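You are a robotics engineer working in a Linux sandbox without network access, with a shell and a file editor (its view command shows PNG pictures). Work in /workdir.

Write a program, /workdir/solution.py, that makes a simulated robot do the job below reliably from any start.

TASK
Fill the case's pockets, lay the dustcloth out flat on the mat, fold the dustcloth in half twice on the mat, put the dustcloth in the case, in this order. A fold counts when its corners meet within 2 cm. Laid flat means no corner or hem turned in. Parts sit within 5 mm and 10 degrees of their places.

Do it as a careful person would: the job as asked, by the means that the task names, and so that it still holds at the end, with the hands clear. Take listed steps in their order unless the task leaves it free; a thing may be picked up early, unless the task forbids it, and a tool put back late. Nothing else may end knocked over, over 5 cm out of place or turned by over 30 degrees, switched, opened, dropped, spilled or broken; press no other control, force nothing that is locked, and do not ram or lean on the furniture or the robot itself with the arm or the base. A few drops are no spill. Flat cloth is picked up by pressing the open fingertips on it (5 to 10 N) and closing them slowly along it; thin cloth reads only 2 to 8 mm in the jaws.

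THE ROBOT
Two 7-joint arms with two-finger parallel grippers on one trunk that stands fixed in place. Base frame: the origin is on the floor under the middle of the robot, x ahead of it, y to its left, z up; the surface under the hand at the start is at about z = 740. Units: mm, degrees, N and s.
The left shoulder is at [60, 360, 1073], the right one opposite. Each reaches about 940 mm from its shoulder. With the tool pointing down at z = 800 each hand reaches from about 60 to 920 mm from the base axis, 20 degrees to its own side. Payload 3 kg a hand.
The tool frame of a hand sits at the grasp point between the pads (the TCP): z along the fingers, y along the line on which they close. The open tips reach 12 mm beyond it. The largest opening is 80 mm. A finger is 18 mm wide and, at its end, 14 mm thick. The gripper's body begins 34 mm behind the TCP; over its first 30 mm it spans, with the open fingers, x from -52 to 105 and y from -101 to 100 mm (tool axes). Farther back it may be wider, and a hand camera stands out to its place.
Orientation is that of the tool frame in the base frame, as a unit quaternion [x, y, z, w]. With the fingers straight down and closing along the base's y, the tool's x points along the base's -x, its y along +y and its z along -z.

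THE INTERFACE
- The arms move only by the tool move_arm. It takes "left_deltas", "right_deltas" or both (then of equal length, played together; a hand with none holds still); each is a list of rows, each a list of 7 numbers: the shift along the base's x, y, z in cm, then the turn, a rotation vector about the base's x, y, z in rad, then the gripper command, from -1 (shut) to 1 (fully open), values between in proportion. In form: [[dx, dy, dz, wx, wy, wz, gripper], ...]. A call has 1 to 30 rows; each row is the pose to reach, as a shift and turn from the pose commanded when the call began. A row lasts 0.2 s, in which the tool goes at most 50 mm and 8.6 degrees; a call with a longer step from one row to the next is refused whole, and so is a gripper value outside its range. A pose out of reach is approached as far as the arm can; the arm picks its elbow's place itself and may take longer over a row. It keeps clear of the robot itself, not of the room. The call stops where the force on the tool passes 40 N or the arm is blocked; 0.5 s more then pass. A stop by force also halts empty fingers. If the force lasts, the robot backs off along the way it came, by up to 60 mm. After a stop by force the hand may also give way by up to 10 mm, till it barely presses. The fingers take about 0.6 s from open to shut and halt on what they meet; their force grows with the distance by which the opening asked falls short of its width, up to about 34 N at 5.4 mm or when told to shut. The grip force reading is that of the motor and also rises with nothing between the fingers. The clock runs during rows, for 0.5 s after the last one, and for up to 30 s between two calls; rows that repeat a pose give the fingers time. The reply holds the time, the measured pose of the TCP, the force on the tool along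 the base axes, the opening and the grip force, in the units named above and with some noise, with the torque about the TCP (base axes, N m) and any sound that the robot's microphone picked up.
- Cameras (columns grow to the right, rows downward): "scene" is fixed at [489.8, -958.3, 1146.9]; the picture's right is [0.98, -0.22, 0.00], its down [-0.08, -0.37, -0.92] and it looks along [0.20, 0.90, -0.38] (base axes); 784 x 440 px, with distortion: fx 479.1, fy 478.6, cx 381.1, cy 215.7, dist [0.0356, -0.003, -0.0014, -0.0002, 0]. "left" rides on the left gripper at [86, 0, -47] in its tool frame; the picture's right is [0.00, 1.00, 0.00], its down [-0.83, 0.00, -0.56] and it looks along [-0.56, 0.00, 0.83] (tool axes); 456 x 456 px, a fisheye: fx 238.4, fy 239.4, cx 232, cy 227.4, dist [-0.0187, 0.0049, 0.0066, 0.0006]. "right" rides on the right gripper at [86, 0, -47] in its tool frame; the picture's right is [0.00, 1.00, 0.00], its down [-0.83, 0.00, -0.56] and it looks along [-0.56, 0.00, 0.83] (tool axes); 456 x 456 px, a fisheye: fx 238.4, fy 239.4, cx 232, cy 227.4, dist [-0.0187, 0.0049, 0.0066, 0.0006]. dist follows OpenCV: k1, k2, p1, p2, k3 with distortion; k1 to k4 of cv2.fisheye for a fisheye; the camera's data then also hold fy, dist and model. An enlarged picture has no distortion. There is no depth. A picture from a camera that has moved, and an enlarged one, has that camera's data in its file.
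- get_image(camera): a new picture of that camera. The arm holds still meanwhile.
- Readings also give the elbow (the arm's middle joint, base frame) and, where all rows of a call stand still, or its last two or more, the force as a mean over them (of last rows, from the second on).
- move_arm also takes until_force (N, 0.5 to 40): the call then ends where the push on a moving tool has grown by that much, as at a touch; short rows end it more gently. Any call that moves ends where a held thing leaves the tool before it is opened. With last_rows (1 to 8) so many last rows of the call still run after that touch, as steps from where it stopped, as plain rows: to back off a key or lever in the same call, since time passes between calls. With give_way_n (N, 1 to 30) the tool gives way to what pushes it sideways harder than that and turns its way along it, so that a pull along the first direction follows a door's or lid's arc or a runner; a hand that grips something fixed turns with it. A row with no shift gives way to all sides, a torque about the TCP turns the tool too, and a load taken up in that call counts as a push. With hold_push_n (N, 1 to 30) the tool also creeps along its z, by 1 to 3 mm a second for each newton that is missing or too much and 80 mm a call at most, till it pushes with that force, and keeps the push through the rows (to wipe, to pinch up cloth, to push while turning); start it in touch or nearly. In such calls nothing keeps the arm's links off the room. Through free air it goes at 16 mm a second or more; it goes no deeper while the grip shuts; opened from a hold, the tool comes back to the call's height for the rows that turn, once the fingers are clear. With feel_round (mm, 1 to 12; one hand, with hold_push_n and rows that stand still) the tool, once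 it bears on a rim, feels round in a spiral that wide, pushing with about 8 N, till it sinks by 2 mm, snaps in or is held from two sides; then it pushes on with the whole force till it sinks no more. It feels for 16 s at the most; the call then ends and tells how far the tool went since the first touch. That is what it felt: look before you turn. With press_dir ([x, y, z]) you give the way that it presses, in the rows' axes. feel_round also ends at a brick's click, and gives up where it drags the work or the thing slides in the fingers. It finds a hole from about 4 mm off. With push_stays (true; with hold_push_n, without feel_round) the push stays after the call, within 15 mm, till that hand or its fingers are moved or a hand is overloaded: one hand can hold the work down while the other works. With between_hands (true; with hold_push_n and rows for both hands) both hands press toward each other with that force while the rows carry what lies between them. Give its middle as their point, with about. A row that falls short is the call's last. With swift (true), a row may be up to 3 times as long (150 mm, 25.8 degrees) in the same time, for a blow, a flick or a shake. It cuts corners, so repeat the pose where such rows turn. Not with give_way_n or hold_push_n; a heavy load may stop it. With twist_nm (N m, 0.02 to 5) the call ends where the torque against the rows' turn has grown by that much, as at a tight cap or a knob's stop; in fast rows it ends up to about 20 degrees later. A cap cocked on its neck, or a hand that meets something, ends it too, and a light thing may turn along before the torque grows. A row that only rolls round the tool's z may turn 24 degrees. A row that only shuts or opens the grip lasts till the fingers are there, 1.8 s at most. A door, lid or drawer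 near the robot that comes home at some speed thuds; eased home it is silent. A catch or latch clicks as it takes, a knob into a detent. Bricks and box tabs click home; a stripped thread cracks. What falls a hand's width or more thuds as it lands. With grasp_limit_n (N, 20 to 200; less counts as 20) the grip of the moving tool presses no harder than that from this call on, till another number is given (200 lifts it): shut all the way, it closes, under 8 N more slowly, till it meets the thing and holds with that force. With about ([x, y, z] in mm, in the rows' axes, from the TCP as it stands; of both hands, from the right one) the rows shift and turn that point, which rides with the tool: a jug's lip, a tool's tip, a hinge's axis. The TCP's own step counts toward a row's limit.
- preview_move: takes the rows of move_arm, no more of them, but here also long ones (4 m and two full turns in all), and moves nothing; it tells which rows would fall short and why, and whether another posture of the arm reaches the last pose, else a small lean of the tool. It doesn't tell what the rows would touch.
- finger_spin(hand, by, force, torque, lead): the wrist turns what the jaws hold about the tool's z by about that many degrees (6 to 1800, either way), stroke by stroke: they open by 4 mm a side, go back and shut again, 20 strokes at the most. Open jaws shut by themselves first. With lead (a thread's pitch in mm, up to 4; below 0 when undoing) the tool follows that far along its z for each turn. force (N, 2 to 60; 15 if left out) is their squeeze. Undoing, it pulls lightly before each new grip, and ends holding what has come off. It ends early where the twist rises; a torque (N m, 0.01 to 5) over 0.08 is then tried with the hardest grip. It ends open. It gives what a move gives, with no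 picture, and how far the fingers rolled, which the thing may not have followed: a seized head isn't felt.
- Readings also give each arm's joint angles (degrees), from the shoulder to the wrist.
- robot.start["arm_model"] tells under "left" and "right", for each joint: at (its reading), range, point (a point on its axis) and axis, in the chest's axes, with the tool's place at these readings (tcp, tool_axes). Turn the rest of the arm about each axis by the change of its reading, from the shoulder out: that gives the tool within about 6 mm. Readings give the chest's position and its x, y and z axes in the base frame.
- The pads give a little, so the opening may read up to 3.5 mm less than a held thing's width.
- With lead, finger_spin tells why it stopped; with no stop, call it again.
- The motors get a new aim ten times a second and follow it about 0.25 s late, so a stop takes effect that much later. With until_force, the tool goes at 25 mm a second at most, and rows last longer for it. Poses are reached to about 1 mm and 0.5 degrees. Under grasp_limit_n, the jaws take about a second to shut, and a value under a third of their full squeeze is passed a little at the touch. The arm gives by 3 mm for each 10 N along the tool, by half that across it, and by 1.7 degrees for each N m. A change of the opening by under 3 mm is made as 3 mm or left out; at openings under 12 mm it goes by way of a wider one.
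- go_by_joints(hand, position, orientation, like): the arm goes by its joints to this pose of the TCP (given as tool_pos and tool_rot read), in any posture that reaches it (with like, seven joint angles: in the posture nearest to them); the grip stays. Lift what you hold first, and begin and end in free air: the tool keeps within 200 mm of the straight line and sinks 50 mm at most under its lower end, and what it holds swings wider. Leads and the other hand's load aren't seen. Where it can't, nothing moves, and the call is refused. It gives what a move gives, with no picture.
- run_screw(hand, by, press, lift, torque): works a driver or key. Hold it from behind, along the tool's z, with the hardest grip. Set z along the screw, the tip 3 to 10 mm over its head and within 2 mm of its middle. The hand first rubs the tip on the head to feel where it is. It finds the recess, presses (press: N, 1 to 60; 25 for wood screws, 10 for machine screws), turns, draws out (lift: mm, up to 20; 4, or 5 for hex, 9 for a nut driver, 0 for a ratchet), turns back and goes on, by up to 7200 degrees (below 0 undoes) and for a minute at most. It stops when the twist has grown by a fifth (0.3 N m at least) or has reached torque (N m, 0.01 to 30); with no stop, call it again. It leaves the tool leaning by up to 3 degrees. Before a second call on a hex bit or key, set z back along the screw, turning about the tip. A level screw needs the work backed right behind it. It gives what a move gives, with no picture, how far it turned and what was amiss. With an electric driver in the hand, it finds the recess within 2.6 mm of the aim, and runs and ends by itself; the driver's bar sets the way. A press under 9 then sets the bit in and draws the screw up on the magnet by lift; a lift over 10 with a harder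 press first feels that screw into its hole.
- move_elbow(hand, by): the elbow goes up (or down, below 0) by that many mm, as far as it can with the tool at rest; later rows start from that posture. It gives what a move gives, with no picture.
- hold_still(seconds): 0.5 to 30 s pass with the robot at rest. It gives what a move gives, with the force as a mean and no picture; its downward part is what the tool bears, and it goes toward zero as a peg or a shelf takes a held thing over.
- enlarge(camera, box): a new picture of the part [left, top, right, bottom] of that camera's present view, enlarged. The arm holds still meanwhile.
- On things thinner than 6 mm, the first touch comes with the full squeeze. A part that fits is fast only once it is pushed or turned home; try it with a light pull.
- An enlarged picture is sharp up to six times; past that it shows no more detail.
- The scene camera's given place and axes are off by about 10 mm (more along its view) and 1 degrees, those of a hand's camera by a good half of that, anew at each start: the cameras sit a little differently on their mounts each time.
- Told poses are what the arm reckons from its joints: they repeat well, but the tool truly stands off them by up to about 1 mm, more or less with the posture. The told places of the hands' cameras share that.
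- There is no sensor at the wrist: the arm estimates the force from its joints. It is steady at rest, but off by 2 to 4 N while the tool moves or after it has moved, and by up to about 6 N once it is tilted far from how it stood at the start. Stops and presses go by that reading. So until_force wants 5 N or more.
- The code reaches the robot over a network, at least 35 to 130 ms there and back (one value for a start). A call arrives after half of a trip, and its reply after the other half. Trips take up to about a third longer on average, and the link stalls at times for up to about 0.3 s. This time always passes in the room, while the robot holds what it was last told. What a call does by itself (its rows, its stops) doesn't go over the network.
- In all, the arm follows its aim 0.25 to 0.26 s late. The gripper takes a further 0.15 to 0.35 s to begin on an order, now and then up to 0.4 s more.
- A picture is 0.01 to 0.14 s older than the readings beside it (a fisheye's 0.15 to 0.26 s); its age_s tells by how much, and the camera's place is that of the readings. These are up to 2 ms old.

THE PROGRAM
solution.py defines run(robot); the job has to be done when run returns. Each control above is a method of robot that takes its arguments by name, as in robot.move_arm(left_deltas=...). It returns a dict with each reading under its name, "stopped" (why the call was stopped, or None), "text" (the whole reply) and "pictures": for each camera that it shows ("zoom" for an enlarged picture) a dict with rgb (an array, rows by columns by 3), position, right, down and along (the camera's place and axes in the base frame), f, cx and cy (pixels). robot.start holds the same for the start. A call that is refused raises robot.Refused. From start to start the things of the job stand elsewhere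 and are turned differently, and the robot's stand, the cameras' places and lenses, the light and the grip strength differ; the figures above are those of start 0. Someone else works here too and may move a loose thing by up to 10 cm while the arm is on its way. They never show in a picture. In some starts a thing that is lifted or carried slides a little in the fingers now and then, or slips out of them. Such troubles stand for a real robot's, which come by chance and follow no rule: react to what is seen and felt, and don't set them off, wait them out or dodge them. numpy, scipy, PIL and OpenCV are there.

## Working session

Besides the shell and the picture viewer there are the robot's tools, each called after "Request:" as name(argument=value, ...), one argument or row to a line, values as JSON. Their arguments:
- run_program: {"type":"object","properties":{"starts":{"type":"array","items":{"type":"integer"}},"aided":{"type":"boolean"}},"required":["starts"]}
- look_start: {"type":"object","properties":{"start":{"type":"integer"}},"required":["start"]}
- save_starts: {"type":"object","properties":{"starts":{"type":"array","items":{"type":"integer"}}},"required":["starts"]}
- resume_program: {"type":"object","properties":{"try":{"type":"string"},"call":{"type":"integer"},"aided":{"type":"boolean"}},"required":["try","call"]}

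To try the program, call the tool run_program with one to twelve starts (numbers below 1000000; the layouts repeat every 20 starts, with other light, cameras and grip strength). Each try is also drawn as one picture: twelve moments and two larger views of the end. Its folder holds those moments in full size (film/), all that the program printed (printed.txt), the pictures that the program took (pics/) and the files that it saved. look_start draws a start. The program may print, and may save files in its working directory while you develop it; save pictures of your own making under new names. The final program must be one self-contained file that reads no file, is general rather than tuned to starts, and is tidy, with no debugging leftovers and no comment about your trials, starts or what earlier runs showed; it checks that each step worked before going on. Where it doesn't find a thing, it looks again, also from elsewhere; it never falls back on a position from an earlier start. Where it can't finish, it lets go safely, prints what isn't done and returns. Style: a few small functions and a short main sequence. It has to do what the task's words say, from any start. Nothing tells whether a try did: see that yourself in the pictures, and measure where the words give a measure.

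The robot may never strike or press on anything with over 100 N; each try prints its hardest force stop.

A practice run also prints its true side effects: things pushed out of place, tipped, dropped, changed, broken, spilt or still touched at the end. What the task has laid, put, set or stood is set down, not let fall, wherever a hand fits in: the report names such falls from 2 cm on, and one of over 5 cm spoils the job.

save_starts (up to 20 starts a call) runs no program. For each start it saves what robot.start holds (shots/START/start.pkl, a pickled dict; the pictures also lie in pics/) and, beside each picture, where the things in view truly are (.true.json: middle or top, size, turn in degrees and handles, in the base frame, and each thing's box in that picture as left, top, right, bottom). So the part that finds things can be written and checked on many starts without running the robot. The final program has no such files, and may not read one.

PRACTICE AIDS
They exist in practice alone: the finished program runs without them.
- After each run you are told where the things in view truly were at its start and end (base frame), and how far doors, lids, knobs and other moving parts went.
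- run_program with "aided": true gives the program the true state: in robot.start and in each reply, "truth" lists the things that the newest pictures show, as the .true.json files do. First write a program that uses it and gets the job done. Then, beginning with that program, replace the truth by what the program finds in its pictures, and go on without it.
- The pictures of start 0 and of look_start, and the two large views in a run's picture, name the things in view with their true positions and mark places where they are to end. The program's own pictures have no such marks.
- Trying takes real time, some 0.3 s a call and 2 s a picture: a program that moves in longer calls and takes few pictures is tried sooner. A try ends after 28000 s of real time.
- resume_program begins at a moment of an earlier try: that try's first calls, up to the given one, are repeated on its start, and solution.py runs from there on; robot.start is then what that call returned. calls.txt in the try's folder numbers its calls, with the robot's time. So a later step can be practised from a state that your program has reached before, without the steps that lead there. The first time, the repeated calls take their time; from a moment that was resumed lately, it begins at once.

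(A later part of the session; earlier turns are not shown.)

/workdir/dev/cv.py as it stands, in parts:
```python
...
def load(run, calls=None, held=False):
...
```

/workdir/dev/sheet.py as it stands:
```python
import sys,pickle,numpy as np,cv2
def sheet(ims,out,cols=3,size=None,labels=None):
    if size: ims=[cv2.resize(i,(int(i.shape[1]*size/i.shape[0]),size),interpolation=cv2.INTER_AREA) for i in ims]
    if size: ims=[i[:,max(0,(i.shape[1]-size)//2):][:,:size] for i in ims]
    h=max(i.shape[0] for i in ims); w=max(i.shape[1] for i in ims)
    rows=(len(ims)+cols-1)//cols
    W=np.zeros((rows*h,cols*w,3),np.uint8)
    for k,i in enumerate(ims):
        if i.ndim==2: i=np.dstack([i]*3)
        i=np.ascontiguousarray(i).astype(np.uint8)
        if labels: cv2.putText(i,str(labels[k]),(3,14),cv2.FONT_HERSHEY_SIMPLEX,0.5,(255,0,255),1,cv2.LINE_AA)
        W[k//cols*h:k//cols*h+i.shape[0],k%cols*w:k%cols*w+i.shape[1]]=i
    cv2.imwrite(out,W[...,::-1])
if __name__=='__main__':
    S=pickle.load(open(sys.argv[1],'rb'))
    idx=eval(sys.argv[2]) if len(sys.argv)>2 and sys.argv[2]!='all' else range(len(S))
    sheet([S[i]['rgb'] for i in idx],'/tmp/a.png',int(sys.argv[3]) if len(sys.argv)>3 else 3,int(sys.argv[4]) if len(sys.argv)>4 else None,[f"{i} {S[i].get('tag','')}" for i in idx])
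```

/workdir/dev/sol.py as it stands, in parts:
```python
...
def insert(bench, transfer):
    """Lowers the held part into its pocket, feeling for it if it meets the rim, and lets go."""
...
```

```bash
cd /workdir && cat dev/src/45_hold.py dev/src/50_sight.py
```

```text
# ---------------------------------------------------------------- holding the cloth

HOVER_Z, PINCH_OPENING = 860.0, 44.0


@dataclass
class Pinch:
    """Where and how the fingers are set on the cloth, or astride it; a wider second try moves that place inward."""
    at: np.ndarray
    attitude: tuple
    inward: np.ndarray = 0.0
    astride: bool = False

    def waypoint(self, hand, opening=PINCH_OPENING):
        at = self.at + self.inward * (opening - PINCH_OPENING) / 2
        return standing(hand, vec(at[:2], TABLE_Z), self.attitude, opening)


def pressing(push):
    return {"hold_push_n": push, "press_dir": [0, 0, -1]} if push else {}


def has_cloth(hand):
    return hand.opening == 0 and hand.reading("width") > 0.6


def with_tips_at(hand, point, attitude):
    return hand.waypoint(point - tool_turn(attitude).apply(12 * UP), attitude, 0)


def standing(hand, point, attitude, opening):
    """The waypoint that has the fingertips' lowest edge on a point."""
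    return hand.waypoint(point - tool_turn(attitude).apply([-9 * np.sign(attitude[1]), 0, 12]), attitude, opening)


def outward(hand):
    return vec(90 * hand.side, 0, 0)


def aside(hand):
    return hand.waypoint(vec(490, 310 * hand.side, 1020), (60 * hand.side, 0, 0))


def hover(rig, goals):
    """Takes empty hands up, across and down to their waypoints."""
    def lifted(waypoint):
        return raised(waypoint, max(HOVER_Z - waypoint[2], 0))

    for hand in goals:
        hand.raise_elbow()
    rig.move({hand: [lifted(hand.here), lifted(goal), goal] for hand, goal in goals.items()})


def together(*stations):
    """The paths of both hands through stations that each give a waypoint for either hand."""
    return {hand: [station[hand] for station in stations] for hand in stations[0]}


def shut_slowly(rig, hands, push, drift=0.0):
    """Shuts the fingers while they press on the cloth, or only skim the bench if there is no push, and lifts them a little."""
    def rows(hand, width):
        return [hand.toward(hand.pose.at + drift * min(step, width) / 2 + (0 if push else 0.3) * UP,
                            opening=max(width - step, 0) * (width > 12)) for step in steps]

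    for _ in range(5):
        steps = vec(0, 0, 0, np.arange(0, max(hand.reading("width") for hand in hands) + 8, 4))
        try:
            rig.play({hand: rows(hand, hand.reading("width")) for hand in hands}, **pressing(push))
            break
        except Mishap as mishap:
            push *= isinstance(mishap, Slip)
    with suppress(Slip):
        rig.play({hand: [hand.toward(hand.pose.at + z * UP, opening=0) for z in (5, 10, 15, 20)] for hand in hands})
    say("shut", push, *[(hand.name, float(hand.reading("width"))) for hand in hands])


def pinch(rig, pinches):
    """Pinches the cloth with hands that are already over their places, and again more widely where one gets none."""
    for opening in PINCH_OPENING, 54, 64:
        goals = {hand: place.waypoint(hand, opening) for hand, place in pinches.items() if not has_cloth(hand)}
        rig.move({hand: [raised(goal, 22)] * 3 + [raised(goal, 10)] for hand, goal in goals.items()}, speed=15)
        for astride in {pinches[hand].astride for hand in goals}:
            hands = [hand for hand in goals if pinches[hand].astride == astride]
            rig.move({hand: [raised(goals[hand], -2)] for hand in hands}, speed=1.5, until_force=6)
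            say("touch", astride, *[hand.pose.at[2] - goals[hand][2] for hand in hands])
            shut_slowly(rig, hands, 0 if astride else 9)
        if all(map(has_cloth, pinches)):
            return
    raise Mishap("the cloth would not be pinched")


def plan_pinch(bench, hand, at, way, inward):
    """A pinch with the camera side toward a compass direction, or as near to it as reach and room allow, or None."""
    heights = bench.heights(6)
    for twist in 0, 20, -20, 180, 40, -40, 160, 200, 140, 220:
        pads = np.array([Pose(at, turn(way + twist))(lattice([-6, 0, 6], [24 * side, 30 * side], [0])) for side in (1, -1)])
        for lean in 0, 12, 24, -15:
            place = Pinch(at, (way + twist, lean, 0), inward, bench.cloth.covers(pads).mean(1).max() < 0.3)
            low = raised(place.waypoint(hand), 6)
            hull = Pose(low[:3], tool_turn(low[3:6]))(hand_points(PINCH_OPENING))
            on_table = pads[..., 0].min() > bench.edge_x + 3 and at[1] < bench.wall_y - 130
            if on_table and hand.reaches(low[:3], low[3:6], 5) and bench.overlap(heights, hull) <= 0:
                return place
    return None


def tip_pinch(bench, hand, tip):
    inward = -heading(tip.way)
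    return plan_pinch(bench, hand, tip.at + 31 * inward, tip.way, inward)


def grasp(rig, pinches):
    say("grasp", *[(hand.name, vec(place.at[:2], place.attitude[:2]).round()) for hand, place in pinches.items()])
    hover(rig, {hand: raised(place.waypoint(hand), 60) for hand, place in pinches.items()})
    pinch(rig, pinches)


def release(rig, hands, away=(0, 0, 15), opening=40):
    """Opens the fingers, draws them off the cloth and lifts them."""
    rig.move({hand: [hand.toward(opening=opening)] * 3 + [hand.toward(hand.pose.at + away + z * UP, opening=opening) for z in (0, 60)]
              for hand in hands}, speed=12)


def put_down(bench):
    """After a mishap: clears the free hands away, and lets what the others still hold down on the mat."""
    rig = bench.rig
    holders = [hand for hand in rig.hands if has_cloth(hand)]
    for hand in set(rig.hands) - set(holders):
        with suppress(Mishap):
            back = [-40 * (hand.pose.at[0] < bench.edge_x), 0, 10]
            rig.move({hand: [hand.toward(opening=50)] * 3 + [hand.toward(hand.pose.at + back, opening=50)]})
        with suppress(Mishap):
            hover(rig, {hand: aside(hand)})
    if any(hand.pose.at[2] > 800 or hand.pose.at[0] < bench.edge_x + 15 for hand in holders):
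        shift = vec(690, bench.lane, 0) - np.mean([hand.pose.at for hand in holders], 0)
        with suppress(Mishap):
            rig.move({hand: [hand.toward(vec(hand.pose.at[:2], max(hand.pose.at[2], 900)))] +
                      [hand.toward(vec((hand.pose.at + shift)[:2] + [x, 0], z)) for x, z in ((60, 980), (-70, 790))]
                      for hand in holders}, speed=20)
    if holders:
        with suppress(Mishap):
            release(rig, holders)
# ---------------------------------------------------------------- seeing the cloth

SHORT_SIDE, LONG_SIDE = 293.0, 350.0
cloth_yellow = tinted(46, 30, 0.11)


@dataclass(eq=False)
class Tip:
    """A point where the cloth's outline juts out, the direction in which it points, and how like a corner it looks."""
    at: np.ndarray
    way: float
    likeness: float


class Cloth:
    """The cloth as one picture shows it, taken as lying at the plan's level."""

    def __init__(self, view, plan, outline_px):
        self.views, self.plan = [view], plan
        self.mask = cv2.fillPoly(np.zeros(plan.shape, np.uint8), [outline_px], 1)
        ring = plan.world(np.vstack([outline_px, outline_px[:1]]))
        run = vec(0, np.cumsum(norm(np.diff(ring, axis=0))))
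        self.outline = np.transpose([np.interp(np.arange(0, run[-1], 2.0), run, axis) for axis in ring.T])
        self.area = self.mask.sum() * plan.cell ** 2
        self.middle = plan.world(np.argwhere(self.mask).mean(0)[::-1])

    def covers(self, points):
        return self.plan.read(self.mask, points) > 0

    def farthest(self, way):
        return self.outline[np.argmax(self.outline @ heading(way))]

    @cached_property
    def stripes(self):
        """Where the plan shows the darker stripe that runs along the hems, from 0 to 1."""
        def dips(view):
            rgb = cv2.GaussianBlur(view.sample(self.plan.points) / view.grey, (0, 0), 0.7)
            pale = np.where(grown(rgb[..., 0] > 0, -3), rgb[..., 2] / np.maximum(rgb[..., 0], 1e-3), 0)
            return cv2.morphologyEx(pale, cv2.MORPH_BLACKHAT, disc(4))

        return np.clip((np.max([dips(view) for view in self.views], 0) - 0.04) / 0.05, 0, 1) * self.mask

    @cached_property
    def tips(self):
        ahead, behind = (unit(np.roll(self.outline, step, 0) - self.outline) for step in (-18, 18))
        inward = unit(ahead + behind)
        sharpness = np.where(self.covers(self.outline + 6 * inward), (ahead * behind).sum(1), -1)
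        hemmed = self.plan.read(cv2.dilate(self.stripes, disc(9)), self.outline)
        hemmed = np.min([np.mean([np.roll(hemmed, side * step) for step in range(6, 24)], 0) for side in (1, -1)], 0)
        sharpest = (sharpness == maximum_filter1d(sharpness, 21, mode="wrap")) & (sharpness > -0.8)
        return [Tip(self.outline[i], bearing(-inward[i]), hemmed[i] - abs(sharpness[i]) / 2) for i in np.flatnonzero(sharpest)]

    def hem_between(self, one, other):
        """The share of the way between two tips along which the hem's stripe can be followed, and that course."""
        along, steps = unit(other.at - one.at), np.arange(15, norm(other.at - one.at) - 15, 2.0)
        offsets = np.arange(-34.0, 35)
        band = one.at + steps[:, None, None] * along + offsets[:, None] * np.cross(UP, along)
        stripe = self.plan.read(self.stripes, band)
        totals = [np.where(np.abs(offsets) < 18, stripe[0], -np.inf)]
        for row in stripe[1:]:
            totals.append(row + maximum_filter1d(totals[-1], 3))
        course = [np.argmax(np.where(np.abs(offsets) < 18, totals[-1], -np.inf))]
        for total in totals[-2::-1]:
            course.append(np.argmax(np.where(np.abs(offsets - offsets[course[-1]]) < 2, total, -np.inf)))
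        return totals[-1][course[0]] / len(steps), band[np.arange(len(steps)), course[::-1]]

    def fit(self, size):
        """The pose of the rectangle of this size (along x, along y) that fits the outline best, and the widest gap."""
        def gaps(x, points):
            return (np.abs(Pose(self.middle + vec(x[:2], 0), turn(x[2])).inverse()(points)[:, :2]) - vec(size) / 2).max(1)

        best = min((least_squares(gaps, [0, 0, yaw], args=(self.outline[::3],), loss="soft_l1") for yaw in (0, -40, 40, 80)),
                   key=lambda fit: fit.cost).x
        pose = Pose(self.middle + vec(best[:2], 0), turn(wrap(best[2], 180)))
        corner_gaps = norm(pose(block(*size, 0))[:, None] - self.outline).min(1)
        return pose, max(np.abs(gaps(best, self.outline)).max(), corner_gaps.max() - 2)


def out_of_sight(bench, view, plan, other_hand):
    """The part of a plan where other yellow things may show: the leaflet, the wall, the pockets and the other hand."""
    pockets = bench.case(block(135, 250, 95) + [107, 0, 0])
    hidden = (plan.points[..., 0] > bench.mat.at[0] + 205) | (plan.points[..., 1] > bench.wall_y)
    for points in pockets, other_hand.pose(hand_points(0)):
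        hidden |= plan.footprint(view.cast(points, plan.origin[2]))
    return hidden


def find_cloth(bench, view, plan, other_hand):
    """The largest yellow patch, with those parts of it that the light has bleached; or None."""
    red, shown = np.float32(view.sample(plan.points)[..., 0]), ~out_of_sight(bench, view, plan, other_hand)
    yellow = cloth_yellow(*view.colours(plan)) & shown
    if yellow.sum() * plan.cell ** 2 < 3000:
        return None
    bright, on_table = np.percentile(red[yellow], 90), shown & (red > 0) & (plan.points[..., 0] > bench.edge_x + 3)
    bleached = on_table & (red > max(0.8 * bright, 1.15 * np.percentile(red[on_table & ~yellow], 40))) & ~table_green(*view.colours(plan))
    patch = yellow & (red > 0.35 * bright) | bleached
    brighter_side = 2 * red > cv2.dilate(red, disc(4)) + cv2.erode(red, disc(4))
    found = blobs(grown(patch, -3) | patch & brighter_side, least=5000 / plan.cell ** 2)
    return Cloth(view, plan, max(found, key=cv2.contourArea)) if found else None


def see_cloth(bench, near):
    """Looks for the cloth from above with a free hand, first near the given point and then elsewhere."""
    rig, spots = bench.rig, [near] + [bench.mat.at + [-30, y, 0] for y in (0, 300, -330, 150, -150)]
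    for _ in range(9):
        spot = vec(np.clip(spots.pop(0)[:2], [660, bench.case.at[1]], [770, bench.wall_y - 220]), bench.mat.at[2] + 1)
        hand = rig.left if has_cloth(rig.right) or (spot[1] > 140 and not has_cloth(rig.left)) else rig.right
        other, plan = rig.other(hand), Plan(spot, 290, 380, 1.0)
        goals = {hand: hand.gazing(spot, 380, (0, 20, 0)), other: aside(other)}
        hover(rig, {hand: vec(goal[:6], FULL_OPENING) for hand, goal in goals.items() if not has_cloth(hand)})
        view = hand.look()
        cloth = find_cloth(bench, view, plan, other)
        if cloth and (has_cloth(other) or abs(cloth.middle[1] - spot[1]) < 110 or not spots or norm(cloth.middle - near) < 30):
            view = hand.look(surroundings(cloth.outline, 20))
            bench.cloth = find_cloth(bench, view, plan, other) or cloth
            if not has_cloth(other):
                bench.cloth.views.append(hand.look(cloth.middle + 0.4 * (cloth.outline - cloth.middle)))
            say("cloth", bench.cloth.middle, round(bench.cloth.area / 1025), tcloth() and (tcloth()[0].astype(int).tolist(), tcloth()[1], tgaps()))
            return bench.cloth
        if cloth:
            near = cloth.middle
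            spots.insert(0, near)
        if not spots:
            break
    raise Trouble("the dustcloth was not found")
```

```bash
cd /workdir && cat dev/src/60_flat.py dev/src/70_fold.py dev/src/80_main.py
```

```text
# ---------------------------------------------------------------- laying the cloth flat

def trail(bench, hand):
    """Lifts the cloth clear with one hand and draws it out along the table, so that a corner trails last."""
    rig, side = bench.rig, hand.side
    start, end = bench.lane - 150 * side, bench.lane + (350 if side > 0 else -200)
    hanging = tipped(outward(hand), 30, -45 * side)
    hover(rig, {rig.other(hand): aside(rig.other(hand))})
    rig.move({hand: [hand.toward(hand.pose.at + 120 * UP), hand.waypoint(vec(660, start + 200 * side, 1210), hanging),
                     hand.waypoint(vec(670, start, 1195), hanging)]}, speed=30)
    rig.rest(0.5)
    rig.move({hand: [hand.waypoint(vec(670, end, 785), outward(hand))]}, speed=25)


def abreast(bench, spacing, x, z):
    """Both hands side by side across the lane, leaning forward as far as that reach needs."""
    return {hand: hand.waypoint(vec(x, bench.lane + hand.side * spacing / 2, z),
                                tipped(outward(hand) + [0, 8, 0], np.clip((x - 740) / 4.5, 0, 28), 0)) for hand in bench.rig.hands}


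def stretch(bench, x, z):
    """Lifts the cloth with both hands and draws them apart till it is taut. Gives their spacing."""
    rig = bench.rig
    spacing = norm(rig.left.pose.at - rig.right.pose.at) - 10
    rig.move(together({hand: hand.toward(hand.pose.at + 50 * UP) for hand in rig.hands},
                      abreast(bench, spacing, 690, 940), abreast(bench, spacing, x, z)), speed=24)
    rig.move(together(abreast(bench, 470, x, z)), speed=2.5, until_force=6)
    rig.rest(0.5)
    say("stretch", spacing + 10, norm(rig.left.pose.at - rig.right.pose.at), rig.left.reading("width"), rig.right.reading("width"))
    if not all(map(has_cloth, rig.hands)):
        raise Slip("the cloth slipped as it was stretched")
    return norm(rig.left.pose.at - rig.right.pose.at) - 4


def pinch_any(bench, tips, hands):
    """Pinches the first of the tips that one of the hands can get at. Gives that hand."""
    for tip in tips:
        for hand in hands:
            place = tip_pinch(bench, hand, tip)
            if place:
                if len(hands) > 1:
                    hover(bench.rig, {bench.rig.other(hand): aside(bench.rig.other(hand))})
                grasp(bench.rig, {hand: place})
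                return hand
    raise Mishap("no tip of the cloth is in reach")


def open_by_diagonal(bench, cloth):
    """Gets hold of two opposite corners and lays the cloth down doubled, so that all four corners show."""
    rig, tips = bench.rig, sorted(cloth.tips, key=lambda tip: -tip.likeness)
    for enough in 395, 375, 350:
        hand = pinch_any(bench, tips, rig.hands)
        trail(bench, hand)
        cloth = see_cloth(bench, vec(700, bench.lane - 20 * hand.side, 0))
        tips = sorted(cloth.tips, key=lambda tip: -norm(tip.at - hand.pose.at) - 20 * tip.likeness)
        say("tail", *[vec(tip.at[:2], tip.way, norm((tip.at - hand.pose.at)[:2]), tip.likeness) for tip in tips[:2]])
        if tips and norm((tips[0].at - hand.pose.at)[:2]) > enough:
            pinch_any(bench, tips[:1], [rig.other(hand)])
            spacing = stretch(bench, 850, 1010)
            rig.move(together(abreast(bench, spacing, 860, 960), abreast(bench, spacing, 600, 765)), speed=18)
            release(rig, rig.hands)
            return
        release(rig, [hand])


def corner_pinch(bench, hand, cloth, tip, along, inward):
    """A pinch across the hem at a corner that lies open, or else None."""
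    for inset in 11, 18:
        start, way = tip.at + inset * along, bearing(-along)
        if cloth.covers(start - 4 * along + np.arange(12, 66, 6)[:, None] * inward).all():
            place = plan_pinch(bench, hand, start + 31 * inward, way, inward)
            return place if place and abs(place.attitude[0] - way) < 25 else None
    return None


def plan_hem(bench, cloth):
    """The best pinches at the ends of a long hem that lies on top, and whether both ends lie open; or None."""
    plans = []
    for ends in combinations(sorted(cloth.tips, key=lambda tip: -tip.at[1]), 2):
        span = ends[0].at - ends[1].at
        if 298 < norm(span) < 370 and span[1] > 0.55 * norm(span):
            share, course = cloth.hem_between(*ends)
            across = np.cross(UP, unit(span))
            across *= np.sign(cloth.covers(course + 30 * across).mean() - cloth.covers(course - 30 * across).mean() + 1e-3)
            pinches, open_ends = {}, 0
            for hand, tip, stripe in zip(bench.rig.hands, ends, (course, course[::-1])):
                along = unit(stripe[25] - stripe[3])
                inward = np.cross(UP, along) * np.sign(np.cross(UP, along) @ across)
                place = corner_pinch(bench, hand, cloth, tip, along, inward)
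                pinches[hand], open_ends = place or tip_pinch(bench, hand, tip), open_ends + bool(place)
            say("hem", ends[0].at[:2], ends[1].at[:2], round(float(share), 2), norm(span), open_ends, all(pinches.values()))
            if share > 0.7 and all(pinches.values()):
                merit = 3 * share + 0.2 * open_ends + norm(span) / 150 - course[:, 0].mean() / 600
                plans.append((merit, pinches, open_ends == 2 and norm(span) > 325))
    return max(plans, key=lambda plan: plan[0])[1:] if plans else None


def slide(bench, corners, goals, inset):
    """Presses on the cloth by its left and right corner, inset along x, and slides these to their goals."""
    def pressing_by(points):
        return {hand: standing(hand, vec(point[0] + inset, point[1] - 45 * hand.side, bench.mat.at[2] - 0.8), (0, 22, 0), 0)
                for hand, point in zip(rig.hands, points)}

    rig = bench.rig
    start, end = pressing_by(corners), pressing_by(goals)
    say("slide", np.array(corners)[:, :2].ravel(), np.array(goals)[:, :2].ravel())
    hover(rig, {hand: raised(start[hand], 14) for hand in rig.hands})
    rig.move(together(start, start), speed=2)
    say("press", rig.left.reading("contact_force"), rig.right.reading("contact_force"))
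    rig.move(together(end, end), speed=8)
    say("slid", rig.left.reading("contact_force"), rig.right.reading("contact_force"))
    rig.move({hand: [raised(end[hand], 30)] for hand in rig.hands}, speed=10)


def hem_corners(pose, end):
    """The left and the right corner of the flat cloth's near (-1) or far (1) hem."""
    return pose([[end * SHORT_SIDE / 2, side * LONG_SIDE / 2, 0] for side in (1, -1)])


def slide_flat(bench, pose, goal):
    """Draws the flat cloth to a new pose by the hem that leads."""
    end = 1 if goal.at[0] > pose.at[0] else -1
    slide(bench, hem_corners(pose, end), hem_corners(goal, end), -25 if end > 0 else 65)


def flat_place(bench):
    return Pose(vec(bench.mat.at[0] - 17, bench.lane, bench.mat.at[2]), turn(0))


def lay_by_hem(bench, pinches, neat):
    """Hangs the cloth from a long hem and lays it down. Held neatly, it is let go with that hem hanging over the table's
    edge, where the pinched creases fall open, and is then drawn back onto the mat. Otherwise the free hem is laid nearest."""
    rig, edge = bench.rig, bench.edge_x
    grasp(rig, pinches)
    spacing = stretch(bench, 820 if neat else edge + 40, 1065)
    if neat and spacing > 305:
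        rig.move(together(*[abreast(bench, spacing, x, z) for x, z in ((820, 1020), (edge + 5, 790), (edge - 45, 755))]), speed=20)
        release(rig, rig.hands, (-20, 0, 30), 50)
        cloth = see_cloth(bench, flat_place(bench).at)
        slide(bench, [cloth.farthest(45), cloth.farthest(-45)], hem_corners(flat_place(bench), 1), -25)
    else:
        rig.move(together(*[abreast(bench, spacing, x, z) for x, z in ((edge + 10, 1018), (edge + 305, 780))]), speed=20)
        release(rig, rig.hands)


def lay_flat(bench):
    """Works on the cloth till it lies flat and square on the mat. Gives its pose."""
    for _ in range(12):
        cloth = see_cloth(bench, bench.cloth.middle if bench.cloth else bench.mat.at + [-30, 300, 0])
        pose, gap = cloth.fit((SHORT_SIDE, LONG_SIDE))
        over_mat = (np.abs(bench.mat.inverse()(cloth.outline)[:, :2]) - vec(MAT_SIZE) / 2).max()
        say("flat?", gap, pose.at, pose.yaw, over_mat)
        try:
            if gap < 9 and abs(pose.yaw) < 25:
                if over_mat < -3:
                    return pose
                slide_flat(bench, pose, flat_place(bench))
            elif hem := plan_hem(bench, cloth):
                lay_by_hem(bench, *hem)
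            else:
                open_by_diagonal(bench, cloth)
        except Mishap as mishap:
            say("mishap", mishap)
            put_down(bench)
    raise Trouble("the dustcloth could not be laid flat")
# ---------------------------------------------------------------- folding the cloth and putting it away

STRIP_SIZE, PACKET_SIZE = (291.0, 170.0), (147.0, 170.0)


def far_hand(bench):
    """The hand on whose side the mat lies. The first crease ends up on that side."""
    return bench.rig.right if bench.mat.at[1] < 0 else bench.rig.left


def draw_to_edge(bench, pose):
    """Slides the flat cloth to the table's edge, where both its long hems are in reach. Gives its pose."""
    goal = Pose(vec(bench.edge_x - 7 + SHORT_SIDE / 2, bench.mat.at[1] + 10 * far_hand(bench).side, 0), turn(0))
    for _ in range(4):
        slide_flat(bench, pose, goal)
        pose, gap = see_cloth(bench, goal.at + [40, 0, 0]).fit((SHORT_SIDE, LONG_SIDE))
        say("at edge?", gap, pose.at, pose.yaw, goal.at)
        if gap > 14:
            break
        if abs(pose.at[0] - goal.at[0]) < 8 and abs(pose.at[1] - goal.at[1]) < 25 and abs(pose.yaw) < 5:
            return pose
    raise Mishap("the cloth would not slide flat")


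def fold_once(bench, pose):
    """Lifts the cloth by the middles of its long hems, so that it hangs doubled, and lays it down sideways as a strip
    whose near end juts out over the table's edge."""
    def held(x, y, z, near_tilt, far_tilt, far_lean=9):
        return {hand: with_tips_at(hand, vec(bench.edge_x + x + reach, middle + way * y, z), tipped((0, lean, 0), tilt, -90 * way))
                for hand, reach, lean, tilt in ((near, 0, 12, near_tilt), (far, span, far_lean, far_tilt))}

    rig, far = bench.rig, far_hand(bench)
    near, way, middle = rig.other(far), far.side, np.clip(0, bench.mat.at[1] - 100, bench.mat.at[1] + 100)
    pinches = {near: Pinch(pose([12 - SHORT_SIDE / 2, -2 * way, 0]), (pose.yaw, 12, 0)),
               far: Pinch(pose([SHORT_SIDE / 2 - 10, -2 * way, 0]), (pose.yaw, 11, 0))}
    hover(rig, {hand: place.waypoint(hand) + vec(0, 100 * hand.side, 60, 0, 0, 0, 0) for hand, place in pinches.items()})
    rig.move({hand: [raised(place.waypoint(hand), 40)] for hand, place in pinches.items()})
    pinch(rig, pinches)
    span = norm(far.pose(12 * UP) - near.pose(12 * UP))
    rig.move(together(held(-20, 30, 935, 0, 0)), speed=14)
    far.go(far.pose.at + [20, 0, 0], speed=2, until_force=5)
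    rig.rest(0.5)
    span = norm(far.pose(12 * UP) - near.pose(12 * UP)) - 2
    say("span", span, near.reading("width"), far.reading("width"))
    rig.move(together(held(-3, -115, 930, 10, 25, 14)), speed=14, spin=3)
    rig.rest(1.0)
    rig.move(together(held(-3, -100, 905, 14, 25, 14), held(-3, 40, 778, 16, 20), held(-3, 90, 752, 16, 18)), speed=10, spin=3)
    release(rig, rig.hands, (0, 23 * way, 15), 20)
    rig.move({hand: [hand.toward(hand.pose.at + [0, 110 * hand.side, 20])] for hand in rig.hands})


def sides_at(cloth, x):
    """The y of the outline's left and right side near that x."""
    ys = cloth.outline[np.abs(cloth.outline[:, 0] - x) < 6, 1]
    if len(ys) == 0:
        raise Mishap("the cloth is not where it was laid")
    return ys.max(), ys.min()


def hook(rig, spots):
    """Gets a finger of either hand under the strip's jutting end, at the given spots, and grips it."""
    def hooking(x, z, out=0, opening=60):
        attitudes = {hand: tipped((85 * hand.side, 0, 0), 50, -5 * hand.side) for hand in rig.hands}
        return {hand: hand.waypoint(vec(spots[hand][0] + x, spots[hand][1] + out * hand.side, z)
                                    - tool_turn(attitude).apply([0, -hand.side * opening / 2, 12]), attitude, opening)
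                for hand, attitude in attitudes.items()}

    level = TABLE_Z + 3
    hover(rig, {hand: hand.waypoint(vec(500, spots[hand][1] + 150 * hand.side, 900), outward(hand), 60) for hand in rig.hands})
    rig.move(together(hooking(-34, level + 47, 100), hooking(-44, level - 31, 30)), speed=30)
    rig.move(together(hooking(-24, level - 35), hooking(-1, level - 35), hooking(-1, level - 21)), speed=10)
    rig.move(together(hooking(0, level)), speed=5)
    rig.move(together(*[hooking(0, level, 0, opening) for opening in (50, 40, 30, 20, 10, 0, 0, 0)]))
    say("hooked", rig.left.reading("width"), rig.right.reading("width"))
    if not all(map(has_cloth, rig.hands)):
        raise Mishap("the strip's end was missed")


def fold_again(bench):
    """Takes the strip's near end by both corners and lays it on the far end."""
    def held(share, z, tilt):
        return {hand: with_tips_at(hand, vec(start[hand] + share * (end[hand] - start[hand]), z),
                                   tipped(tipped(outward(hand), tilt, 0), 3.8, -90 * hand.side)) for hand in rig.hands}

    rig, strip = bench.rig, see_cloth(bench, vec(700, 0, 0))
    far_x = np.percentile(strip.outline[strip.outline[:, 0] > strip.farthest(0)[0] - 15, 0], 60)
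    near_sides, far_sides = sides_at(strip, bench.edge_x + 15), sides_at(strip, far_x - 25)
    say("strip", far_x, vec(near_sides), vec(far_sides))
    if not (8 < bench.edge_x + STRIP_SIZE[0] - far_x < 45 and all(150 < np.ptp(ys) < 186 for ys in (near_sides, far_sides))):
        raise Mishap("the first fold is not neat")
    hook(rig, {hand: vec(bench.edge_x - 6, y - 15 * hand.side) for hand, y in zip(rig.hands, near_sides)})
    start = {hand: hand.pose(12 * UP)[:2] for hand in rig.hands}
    end = {hand: vec(2 * far_x - STRIP_SIZE[0] - start[hand][0] - 13, y - 15 * hand.side) for hand, y in zip(rig.hands, far_sides)}
    rig.move(together(held(0.03, 775, 48), held(0.2, 825, 35), held(0.45, 850, 15), held(0.7, 825, 0),
                      held(0.9, 782, -5), held(1, 762, -5)), speed=12, spin=4)
    rig.move({hand: [hand.toward(opening=20)] * 3 + [hand.toward(hand.pose.at + shift, opening=20)
                                                     for shift in ([2, 0, 35], [-20, 30 * hand.side, 90])] for hand in rig.hands}, speed=8)


def see_packet(bench, near, tolerance):
    """The pose of the twice folded cloth. Corners that do not meet would make it larger or uneven."""
    cloth = see_cloth(bench, near)
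    pose, gap = cloth.fit(PACKET_SIZE)
    say("packet", gap, pose.at, pose.yaw, cv2.minAreaRect(np.float32(cloth.outline[:, :2]))[1])
    if gap > tolerance:
        raise Mishap("the cloth is not folded neatly")
    return pose


def bite_crease(bench):
    """Grips all four layers of the packet across its last crease: one finger pins them while the other turns the crease up.
    Gives the packet's pose."""
    rig, hand = bench.rig, bench.rig.right
    for _ in range(3):
        pose = see_packet(bench, vec(730, 0, 0), 14)
        inward = heading(pose.yaw)
        spot = pose([5 - PACKET_SIZE[0] / 2, -32 * far_hand(bench).side, 0])
        goal = standing(hand, vec(spot[:2], bench.mat.at[2] + 0.6), (pose.yaw - 90, 0, 0), 50)
        hover(rig, {hand: raised(goal, 14)})
        rig.move({hand: [goal]}, speed=1.5)
        shut_slowly(rig, [hand], 22, inward)
        if has_cloth(hand):
            return pose
        release(rig, [hand])
    raise Mishap("the folded cloth would not be gripped")


def put_in_case(bench):
    """Carries the packet hanging, and draws it in over the case's side wall so that it comes to lie flat."""
    def over_bay(x, y, z, tilt=0):
        point = bench.case(BAY_MIDDLE + [far_hand(bench).side * x, y, z])
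        return hand.waypoint(point, tipped((bench.case.yaw, 0, 0), tilt, bench.case.yaw + 90))

    rig, hand = bench.rig, bench.rig.right
    inward, at = heading(bite_crease(bench).yaw), hand.pose.at
    rig.move({hand: [hand.toward(at + 15 * inward + 85 * UP), hand.toward(at + 40 * inward + 185 * UP)]}, speed=14)
    rig.move({hand: [over_bay(8, 250, 211), over_bay(8, 195, 201)]}, speed=14, spin=4)
    rig.rest(1.0)
    rig.move({hand: [over_bay(8, 70, 116, 10), over_bay(20, -10, 71, 10), over_bay(30, -70, 34)]}, speed=10, spin=3)
    release(rig, [hand], (0, -15, 10), 24)
    see_packet(bench, bench.case(BAY_MIDDLE), 25)
    beyond = np.abs(bench.case.inverse()(bench.cloth.outline) - BAY_MIDDLE)[:, :2] - vec(BAY_SIZE) / 2
    say("in bay", beyond.max(0))
    if beyond.max() > 10:
        raise Mishap("the cloth is not all in the case")


def stow_cloth(bench):
    """Lays the cloth flat, folds it twice and puts it away, beginning anew if a step goes wrong."""
    for _ in range(3):
        pose = lay_flat(bench)
        checkpoint(bench, "cpflat")
        try:
            fold_once(bench, draw_to_edge(bench, pose))
            checkpoint(bench, "cpstrip")
            fold_again(bench)
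            checkpoint(bench, "cppacket")
            put_in_case(bench)
            return
        except Mishap as mishap:
            say("mishap", mishap)
            put_down(bench)
    raise Trouble("the dustcloth is not folded and in the case")
# ---------------------------------------------------------------- the job

def withdraw(bench):
    """Lets go of whatever is still held, low down, and takes the hands clear."""
    rig = bench.rig
    if bench.cloth:
        put_down(bench)
    with suppress(Mishap):
        hover(rig, {hand: vec(aside(hand)[:6], FULL_OPENING) for hand in rig.hands})


def run(robot):
    bench = Bench(Rig(robot))
    undone = "the pockets are not filled and the dustcloth is not stowed"
    try:
        first_look(bench)
        calibrate(bench)
        measure_table(bench)
        checkpoint(bench, "cpa")
        fill_pockets(bench)
        checkpoint(bench, "cpb")
        undone = "the dustcloth is not folded and in the case"
        stow_cloth(bench)
    except (Trouble, Mishap) as trouble:
        print(f"Not done: {undone} ({trouble}).")
    withdraw(bench)
```

```bash
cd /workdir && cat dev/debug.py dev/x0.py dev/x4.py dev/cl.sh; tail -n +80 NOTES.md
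```

```text
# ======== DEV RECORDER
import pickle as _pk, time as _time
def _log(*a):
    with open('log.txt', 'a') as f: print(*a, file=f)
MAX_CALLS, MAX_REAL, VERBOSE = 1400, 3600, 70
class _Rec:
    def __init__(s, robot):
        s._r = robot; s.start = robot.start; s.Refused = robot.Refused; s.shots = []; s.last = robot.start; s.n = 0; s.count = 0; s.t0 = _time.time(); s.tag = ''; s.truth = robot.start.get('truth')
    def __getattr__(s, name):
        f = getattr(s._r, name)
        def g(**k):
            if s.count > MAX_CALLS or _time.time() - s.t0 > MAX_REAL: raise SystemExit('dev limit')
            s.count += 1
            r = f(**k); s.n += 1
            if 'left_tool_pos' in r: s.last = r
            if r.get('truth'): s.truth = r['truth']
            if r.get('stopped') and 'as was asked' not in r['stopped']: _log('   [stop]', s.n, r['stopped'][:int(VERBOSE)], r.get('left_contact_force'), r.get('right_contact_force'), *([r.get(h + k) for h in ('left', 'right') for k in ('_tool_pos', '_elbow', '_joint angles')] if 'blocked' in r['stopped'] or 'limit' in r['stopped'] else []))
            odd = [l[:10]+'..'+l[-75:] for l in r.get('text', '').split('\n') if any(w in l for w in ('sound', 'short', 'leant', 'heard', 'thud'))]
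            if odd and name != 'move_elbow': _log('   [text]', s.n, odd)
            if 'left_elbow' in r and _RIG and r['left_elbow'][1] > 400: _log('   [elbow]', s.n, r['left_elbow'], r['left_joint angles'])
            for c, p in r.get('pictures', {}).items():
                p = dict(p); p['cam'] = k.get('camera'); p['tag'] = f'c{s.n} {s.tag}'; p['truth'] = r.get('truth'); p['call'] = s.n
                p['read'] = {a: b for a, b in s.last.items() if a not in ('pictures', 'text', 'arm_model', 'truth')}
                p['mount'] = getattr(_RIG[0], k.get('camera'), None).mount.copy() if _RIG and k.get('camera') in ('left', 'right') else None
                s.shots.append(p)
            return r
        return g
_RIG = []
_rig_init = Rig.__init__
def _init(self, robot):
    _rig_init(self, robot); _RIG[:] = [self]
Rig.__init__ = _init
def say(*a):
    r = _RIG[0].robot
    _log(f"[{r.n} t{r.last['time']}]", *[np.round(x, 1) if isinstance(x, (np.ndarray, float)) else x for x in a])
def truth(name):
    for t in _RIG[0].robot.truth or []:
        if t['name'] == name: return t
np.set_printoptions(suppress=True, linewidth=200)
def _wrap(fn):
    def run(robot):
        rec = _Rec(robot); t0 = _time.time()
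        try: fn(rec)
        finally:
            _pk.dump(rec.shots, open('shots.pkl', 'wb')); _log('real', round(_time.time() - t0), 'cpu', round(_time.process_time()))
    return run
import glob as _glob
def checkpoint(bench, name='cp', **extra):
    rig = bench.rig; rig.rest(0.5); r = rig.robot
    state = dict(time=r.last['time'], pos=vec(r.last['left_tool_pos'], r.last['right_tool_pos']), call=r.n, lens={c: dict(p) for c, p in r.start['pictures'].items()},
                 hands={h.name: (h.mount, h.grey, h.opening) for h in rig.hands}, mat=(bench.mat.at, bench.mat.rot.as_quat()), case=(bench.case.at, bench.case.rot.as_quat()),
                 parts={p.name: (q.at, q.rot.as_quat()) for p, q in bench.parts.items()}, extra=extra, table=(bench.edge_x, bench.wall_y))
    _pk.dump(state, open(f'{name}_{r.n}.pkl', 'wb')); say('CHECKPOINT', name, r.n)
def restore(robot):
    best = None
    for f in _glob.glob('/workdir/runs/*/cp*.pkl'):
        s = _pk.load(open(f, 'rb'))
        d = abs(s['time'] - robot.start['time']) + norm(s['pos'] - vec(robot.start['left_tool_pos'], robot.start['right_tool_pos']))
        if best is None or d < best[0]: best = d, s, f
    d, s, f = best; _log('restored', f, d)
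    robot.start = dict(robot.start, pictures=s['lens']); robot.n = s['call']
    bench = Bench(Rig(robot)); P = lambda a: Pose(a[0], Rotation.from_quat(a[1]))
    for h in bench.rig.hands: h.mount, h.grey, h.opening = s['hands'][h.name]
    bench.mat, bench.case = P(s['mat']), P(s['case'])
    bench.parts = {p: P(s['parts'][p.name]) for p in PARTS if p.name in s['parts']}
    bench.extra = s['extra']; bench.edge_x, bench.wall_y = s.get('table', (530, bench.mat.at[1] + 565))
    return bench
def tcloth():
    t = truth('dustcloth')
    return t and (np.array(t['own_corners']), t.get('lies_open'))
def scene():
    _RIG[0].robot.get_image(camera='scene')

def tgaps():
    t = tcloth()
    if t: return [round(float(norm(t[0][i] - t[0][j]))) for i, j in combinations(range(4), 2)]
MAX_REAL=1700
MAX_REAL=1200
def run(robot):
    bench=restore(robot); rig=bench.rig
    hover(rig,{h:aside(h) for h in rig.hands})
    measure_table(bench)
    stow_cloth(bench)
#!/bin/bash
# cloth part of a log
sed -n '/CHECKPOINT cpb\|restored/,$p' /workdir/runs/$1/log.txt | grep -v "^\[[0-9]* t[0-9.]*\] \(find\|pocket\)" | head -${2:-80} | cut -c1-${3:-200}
```

```bash
cd /workdir && dev/cl.sh 111_start7 90 230 | tail -32; cat dev/cs.py; ls runs/111_start7 runs/111_start7/film
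```

```text
[310 t611.2] slide [ 852.8  145.3  855.1 -204.7] [ 871.5  145.   871.5 -205. ]
[312 t618.5] press [-0.3 -1.9  6.5] [-0.6  0.9  2.1]
[313 t619.9] slid [-5.5 -2.8  9.1] [-6.7  0.3  7.7]
[319 t626.0] cloth [719.8 -30.5 743. ] 101 ([[875, 143, 743], [872, -201, 746], [579, -205, 744], [577, 145, 743]], 0.98, [344, 457, 298, 293, 455, 350])
[319 t626.0] flat? 5.1 [720.2 -30.8 743. ] -0.1 -9.1
[320 t628.2] CHECKPOINT cpflat 320
[320 t628.2] slide [ 574.1  144.5  573.4 -205.5] [ 521.  115.  521. -235.]
[322 t634.3] press [ 0.1 -0.5  4.1] [ 1.4 -2.4  3.3]
[323 t636.8] slid [5.5 1.5 9.5] [5.5 1.6 5.7]
[329 t642.5] cloth [674.5 -52.2 743. ] 101 ([[822, 127, 743], [823, -221, 747], [539, -230, 741], [526, 115, 741]], 0.99, [348, 456, 296, 284, 448, 345])
[329 t642.5] at edge? 6.7 [674.7 -53.  743. ] 1.6 [667.5 -60.    0. ]
[333 t653.5] touch False 3.9 4.1
[335 t664.3] shut 9 ('left', 2.2) ('right', 2.2)
[338 t671.4] span 279.5 2.2 2.2
[344 t687.8] CHECKPOINT cpstrip 344
[344 t687.8] elbow right -74.5
[345 t689.0] elbow right -23.0 [  -2.9   47.3   13.6   84.7   11.1   38.5 -181.2]
[350 t693.7] cloth [658.6 -17.1 743. ] 51 ([[806, 69, 743], [799, 71, 743], [514, 68, 728], [510, 67, 737]], 0.5, [7, 292, 296, 285, 289, 10])
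[350 t693.7] strip 803.0 [  71. -105.] [  71. -108.]
[355 t709.9] hooked 3.2 2.6
[359 t723.3] CHECKPOINT cppacket 359
[359 t723.3] elbow right -81.4
[360 t724.9] elbow right -17.1 [ 11.3  50.7   8.9  72.   -1.9  61.1 -72.1]
[365 t730.1] cloth [732.9 -19.6 743. ] 27 ([[797, 66, 744], [794, 66, 743], [804, 59, 758], [819, 61, 747]], 0.27, [3, 17, 23, 19, 26, 19])
[365 t730.1] packet 9.3 [734.  -19.4 743. ] -2.9 (184.2007293701172, 160.17913818359375)
[369 t746.2] shut 22 ('right', 2.9)
[375 t768.8] elbow left -69.0
[376 t770.1] elbow left -36.8 [ -16.   -17.2   22.3  143.9    7.9   52.4 -119.4]
[381 t773.4] cloth [ 668.9 -427.8  743. ] 26 ([[587, -362, 745], [605, -360, 745], [616, -369, 755], [583, -359, 752]], 0.25, [18, 31, 9, 17, 23, 35])
[381 t773.4] packet 13.3 [ 668.8 -427.5  743. ] -83.3 (186.97836303710938, 162.71255493164062)
[381 t773.4] in bay [  3.  -22.2]
real 863 cpu 49
# zoom shots after a call: cs.py run from cols size [to] [all]
import pickle,sys; sys.path.insert(0,'/workdir/dev')
from sheet import sheet
ims=[];lab=[]
for run in sys.argv[1].split(','):
    S=pickle.load(open(f'/workdir/runs/{run}/shots.pkl','rb'))
    import glob
    lo=int(sys.argv[2]) if sys.argv[2]!='b' else int(glob.glob(f'/workdir/runs/{run}/cpb_*')[0].split('_')[-1][:-4])
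    hi=int(sys.argv[5]) if len(sys.argv)>5 else 9999
    A=[s for s in S if lo<=s['call']<=hi and (len(sys.argv)>6 or s.get('model')!='fisheye')]
    ims+=[s['rgb'] for s in A]; lab+=[f"{run[-7:]} {s['call']}" for s in A]
sheet(ims[:49],'/tmp/a.png',int(sys.argv[3]),int(sys.argv[4]),lab)
runs/111_start7:
calls.txt
cpa_42.pkl
cpb_203.pkl
cpflat_320.pkl
cppacket_359.pkl
cpstrip_344.pkl
film
film.png
log.txt
pics
printed.txt
shots.pkl
solution.py

runs/111_start7/film:
00_0s.png
01_29s.png
02_78s.png
03_100s.png
04_130s.png
05_183s.png
06_230s.png
07_322s.png
08_406s.png
09_504s.png
10_706s.png
11_784s.png
```

```bash
cd /workdir && python3 - <<'E'
import pickle,numpy as np
np.set_printoptions(suppress=True,linewidth=200)
S=pickle.load(open('runs/111_start7/shots.pkl','rb'))
for s in S:
    if s['call']>300 and s['truth']:
        for t in s['truth']:
            if t['name']=='dustcloth': print(s['call'], np.round(t['own_corners']).astype(int).tolist(), t.get('lies_open'))
print([t for t in S[-1]['truth'] if t['name']=='dustcloth'])
E
```

```text
301 [[737, 152, 744], [735, -200, 746], [524, -201, 654], [530, 146, 651]] 0.72
308 [[860, 145, 743], [859, -202, 747], [565, -205, 744], [561, 144, 743]] 0.99
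309 [[860, 145, 743], [859, -202, 747], [565, -205, 744], [561, 144, 743]] 0.99
310 [[860, 145, 743], [859, -202, 747], [565, -205, 744], [561, 144, 743]] 0.99
317 [[875, 143, 743], [872, -201, 746], [579, -205, 744], [577, 145, 743]] 0.98
318 [[875, 143, 743], [872, -201, 746], [579, -205, 744], [577, 145, 743]] 0.98
319 [[875, 143, 743], [872, -201, 746], [579, -205, 744], [577, 145, 743]] 0.98
327 [[822, 127, 743], [823, -221, 747], [539, -230, 741], [526, 115, 741]] 0.99
328 [[822, 127, 743], [823, -221, 747], [539, -230, 741], [526, 115, 741]] 0.99
329 [[822, 127, 743], [823, -221, 747], [539, -230, 741], [526, 115, 741]] 0.99
348 [[806, 69, 743], [799, 71, 743], [514, 68, 728], [510, 67, 737]] 0.5
349 [[806, 69, 743], [799, 71, 743], [514, 68, 728], [510, 67, 737]] 0.5
350 [[806, 69, 743], [799, 71, 743], [514, 68, 728], [510, 67, 737]] 0.5
363 [[797, 66, 744], [794, 66, 743], [804, 59, 758], [819, 61, 747]] 0.27
364 [[797, 66, 744], [794, 66, 743], [804, 59, 758], [819, 61, 747]] 0.27
365 [[797, 66, 744], [794, 66, 743], [804, 59, 758], [819, 61, 747]] 0.27
379 [[587, -362, 745], [605, -360, 745], [616, -369, 755], [583, -359, 752]] 0.25
380 [[587, -362, 745], [605, -360, 745], [616, -369, 755], [583, -359, 752]] 0.25
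381 [[587, -362, 745], [605, -360, 745], [616, -369, 755], [583, -359, 752]] 0.25
[{'name': 'dustcloth', 'centre': [668.0, -428.0, 750.0], 'corners': [[593.0, -507.0, 747.0], [764.0, -476.0, 750.0], [761.0, -360.0, 745.0], [583.0, -359.0, 752.0]], 'top_z': 778.0, 'own_corners': [[587.0, -362.0, 745.0], [605.0, -360.0, 745.0], [616.0, -369.0, 755.0], [583.0, -359.0, 752.0]], 'lies_open': 0.25}]
```

```bash
cd /workdir && python3 - <<'E'
import pickle,sys; sys.path.insert(0,'dev')
from sheet import sheet
S=pickle.load(open('runs/111_start7/shots.pkl','rb'))
A=[s for s in S if s['call'] in (328,349,364,380)]
sheet([s['rgb'] for s in A],'/tmp/a.png',2,700,[str(s['call']) for s in A])
E
```

```text
(no output)
```

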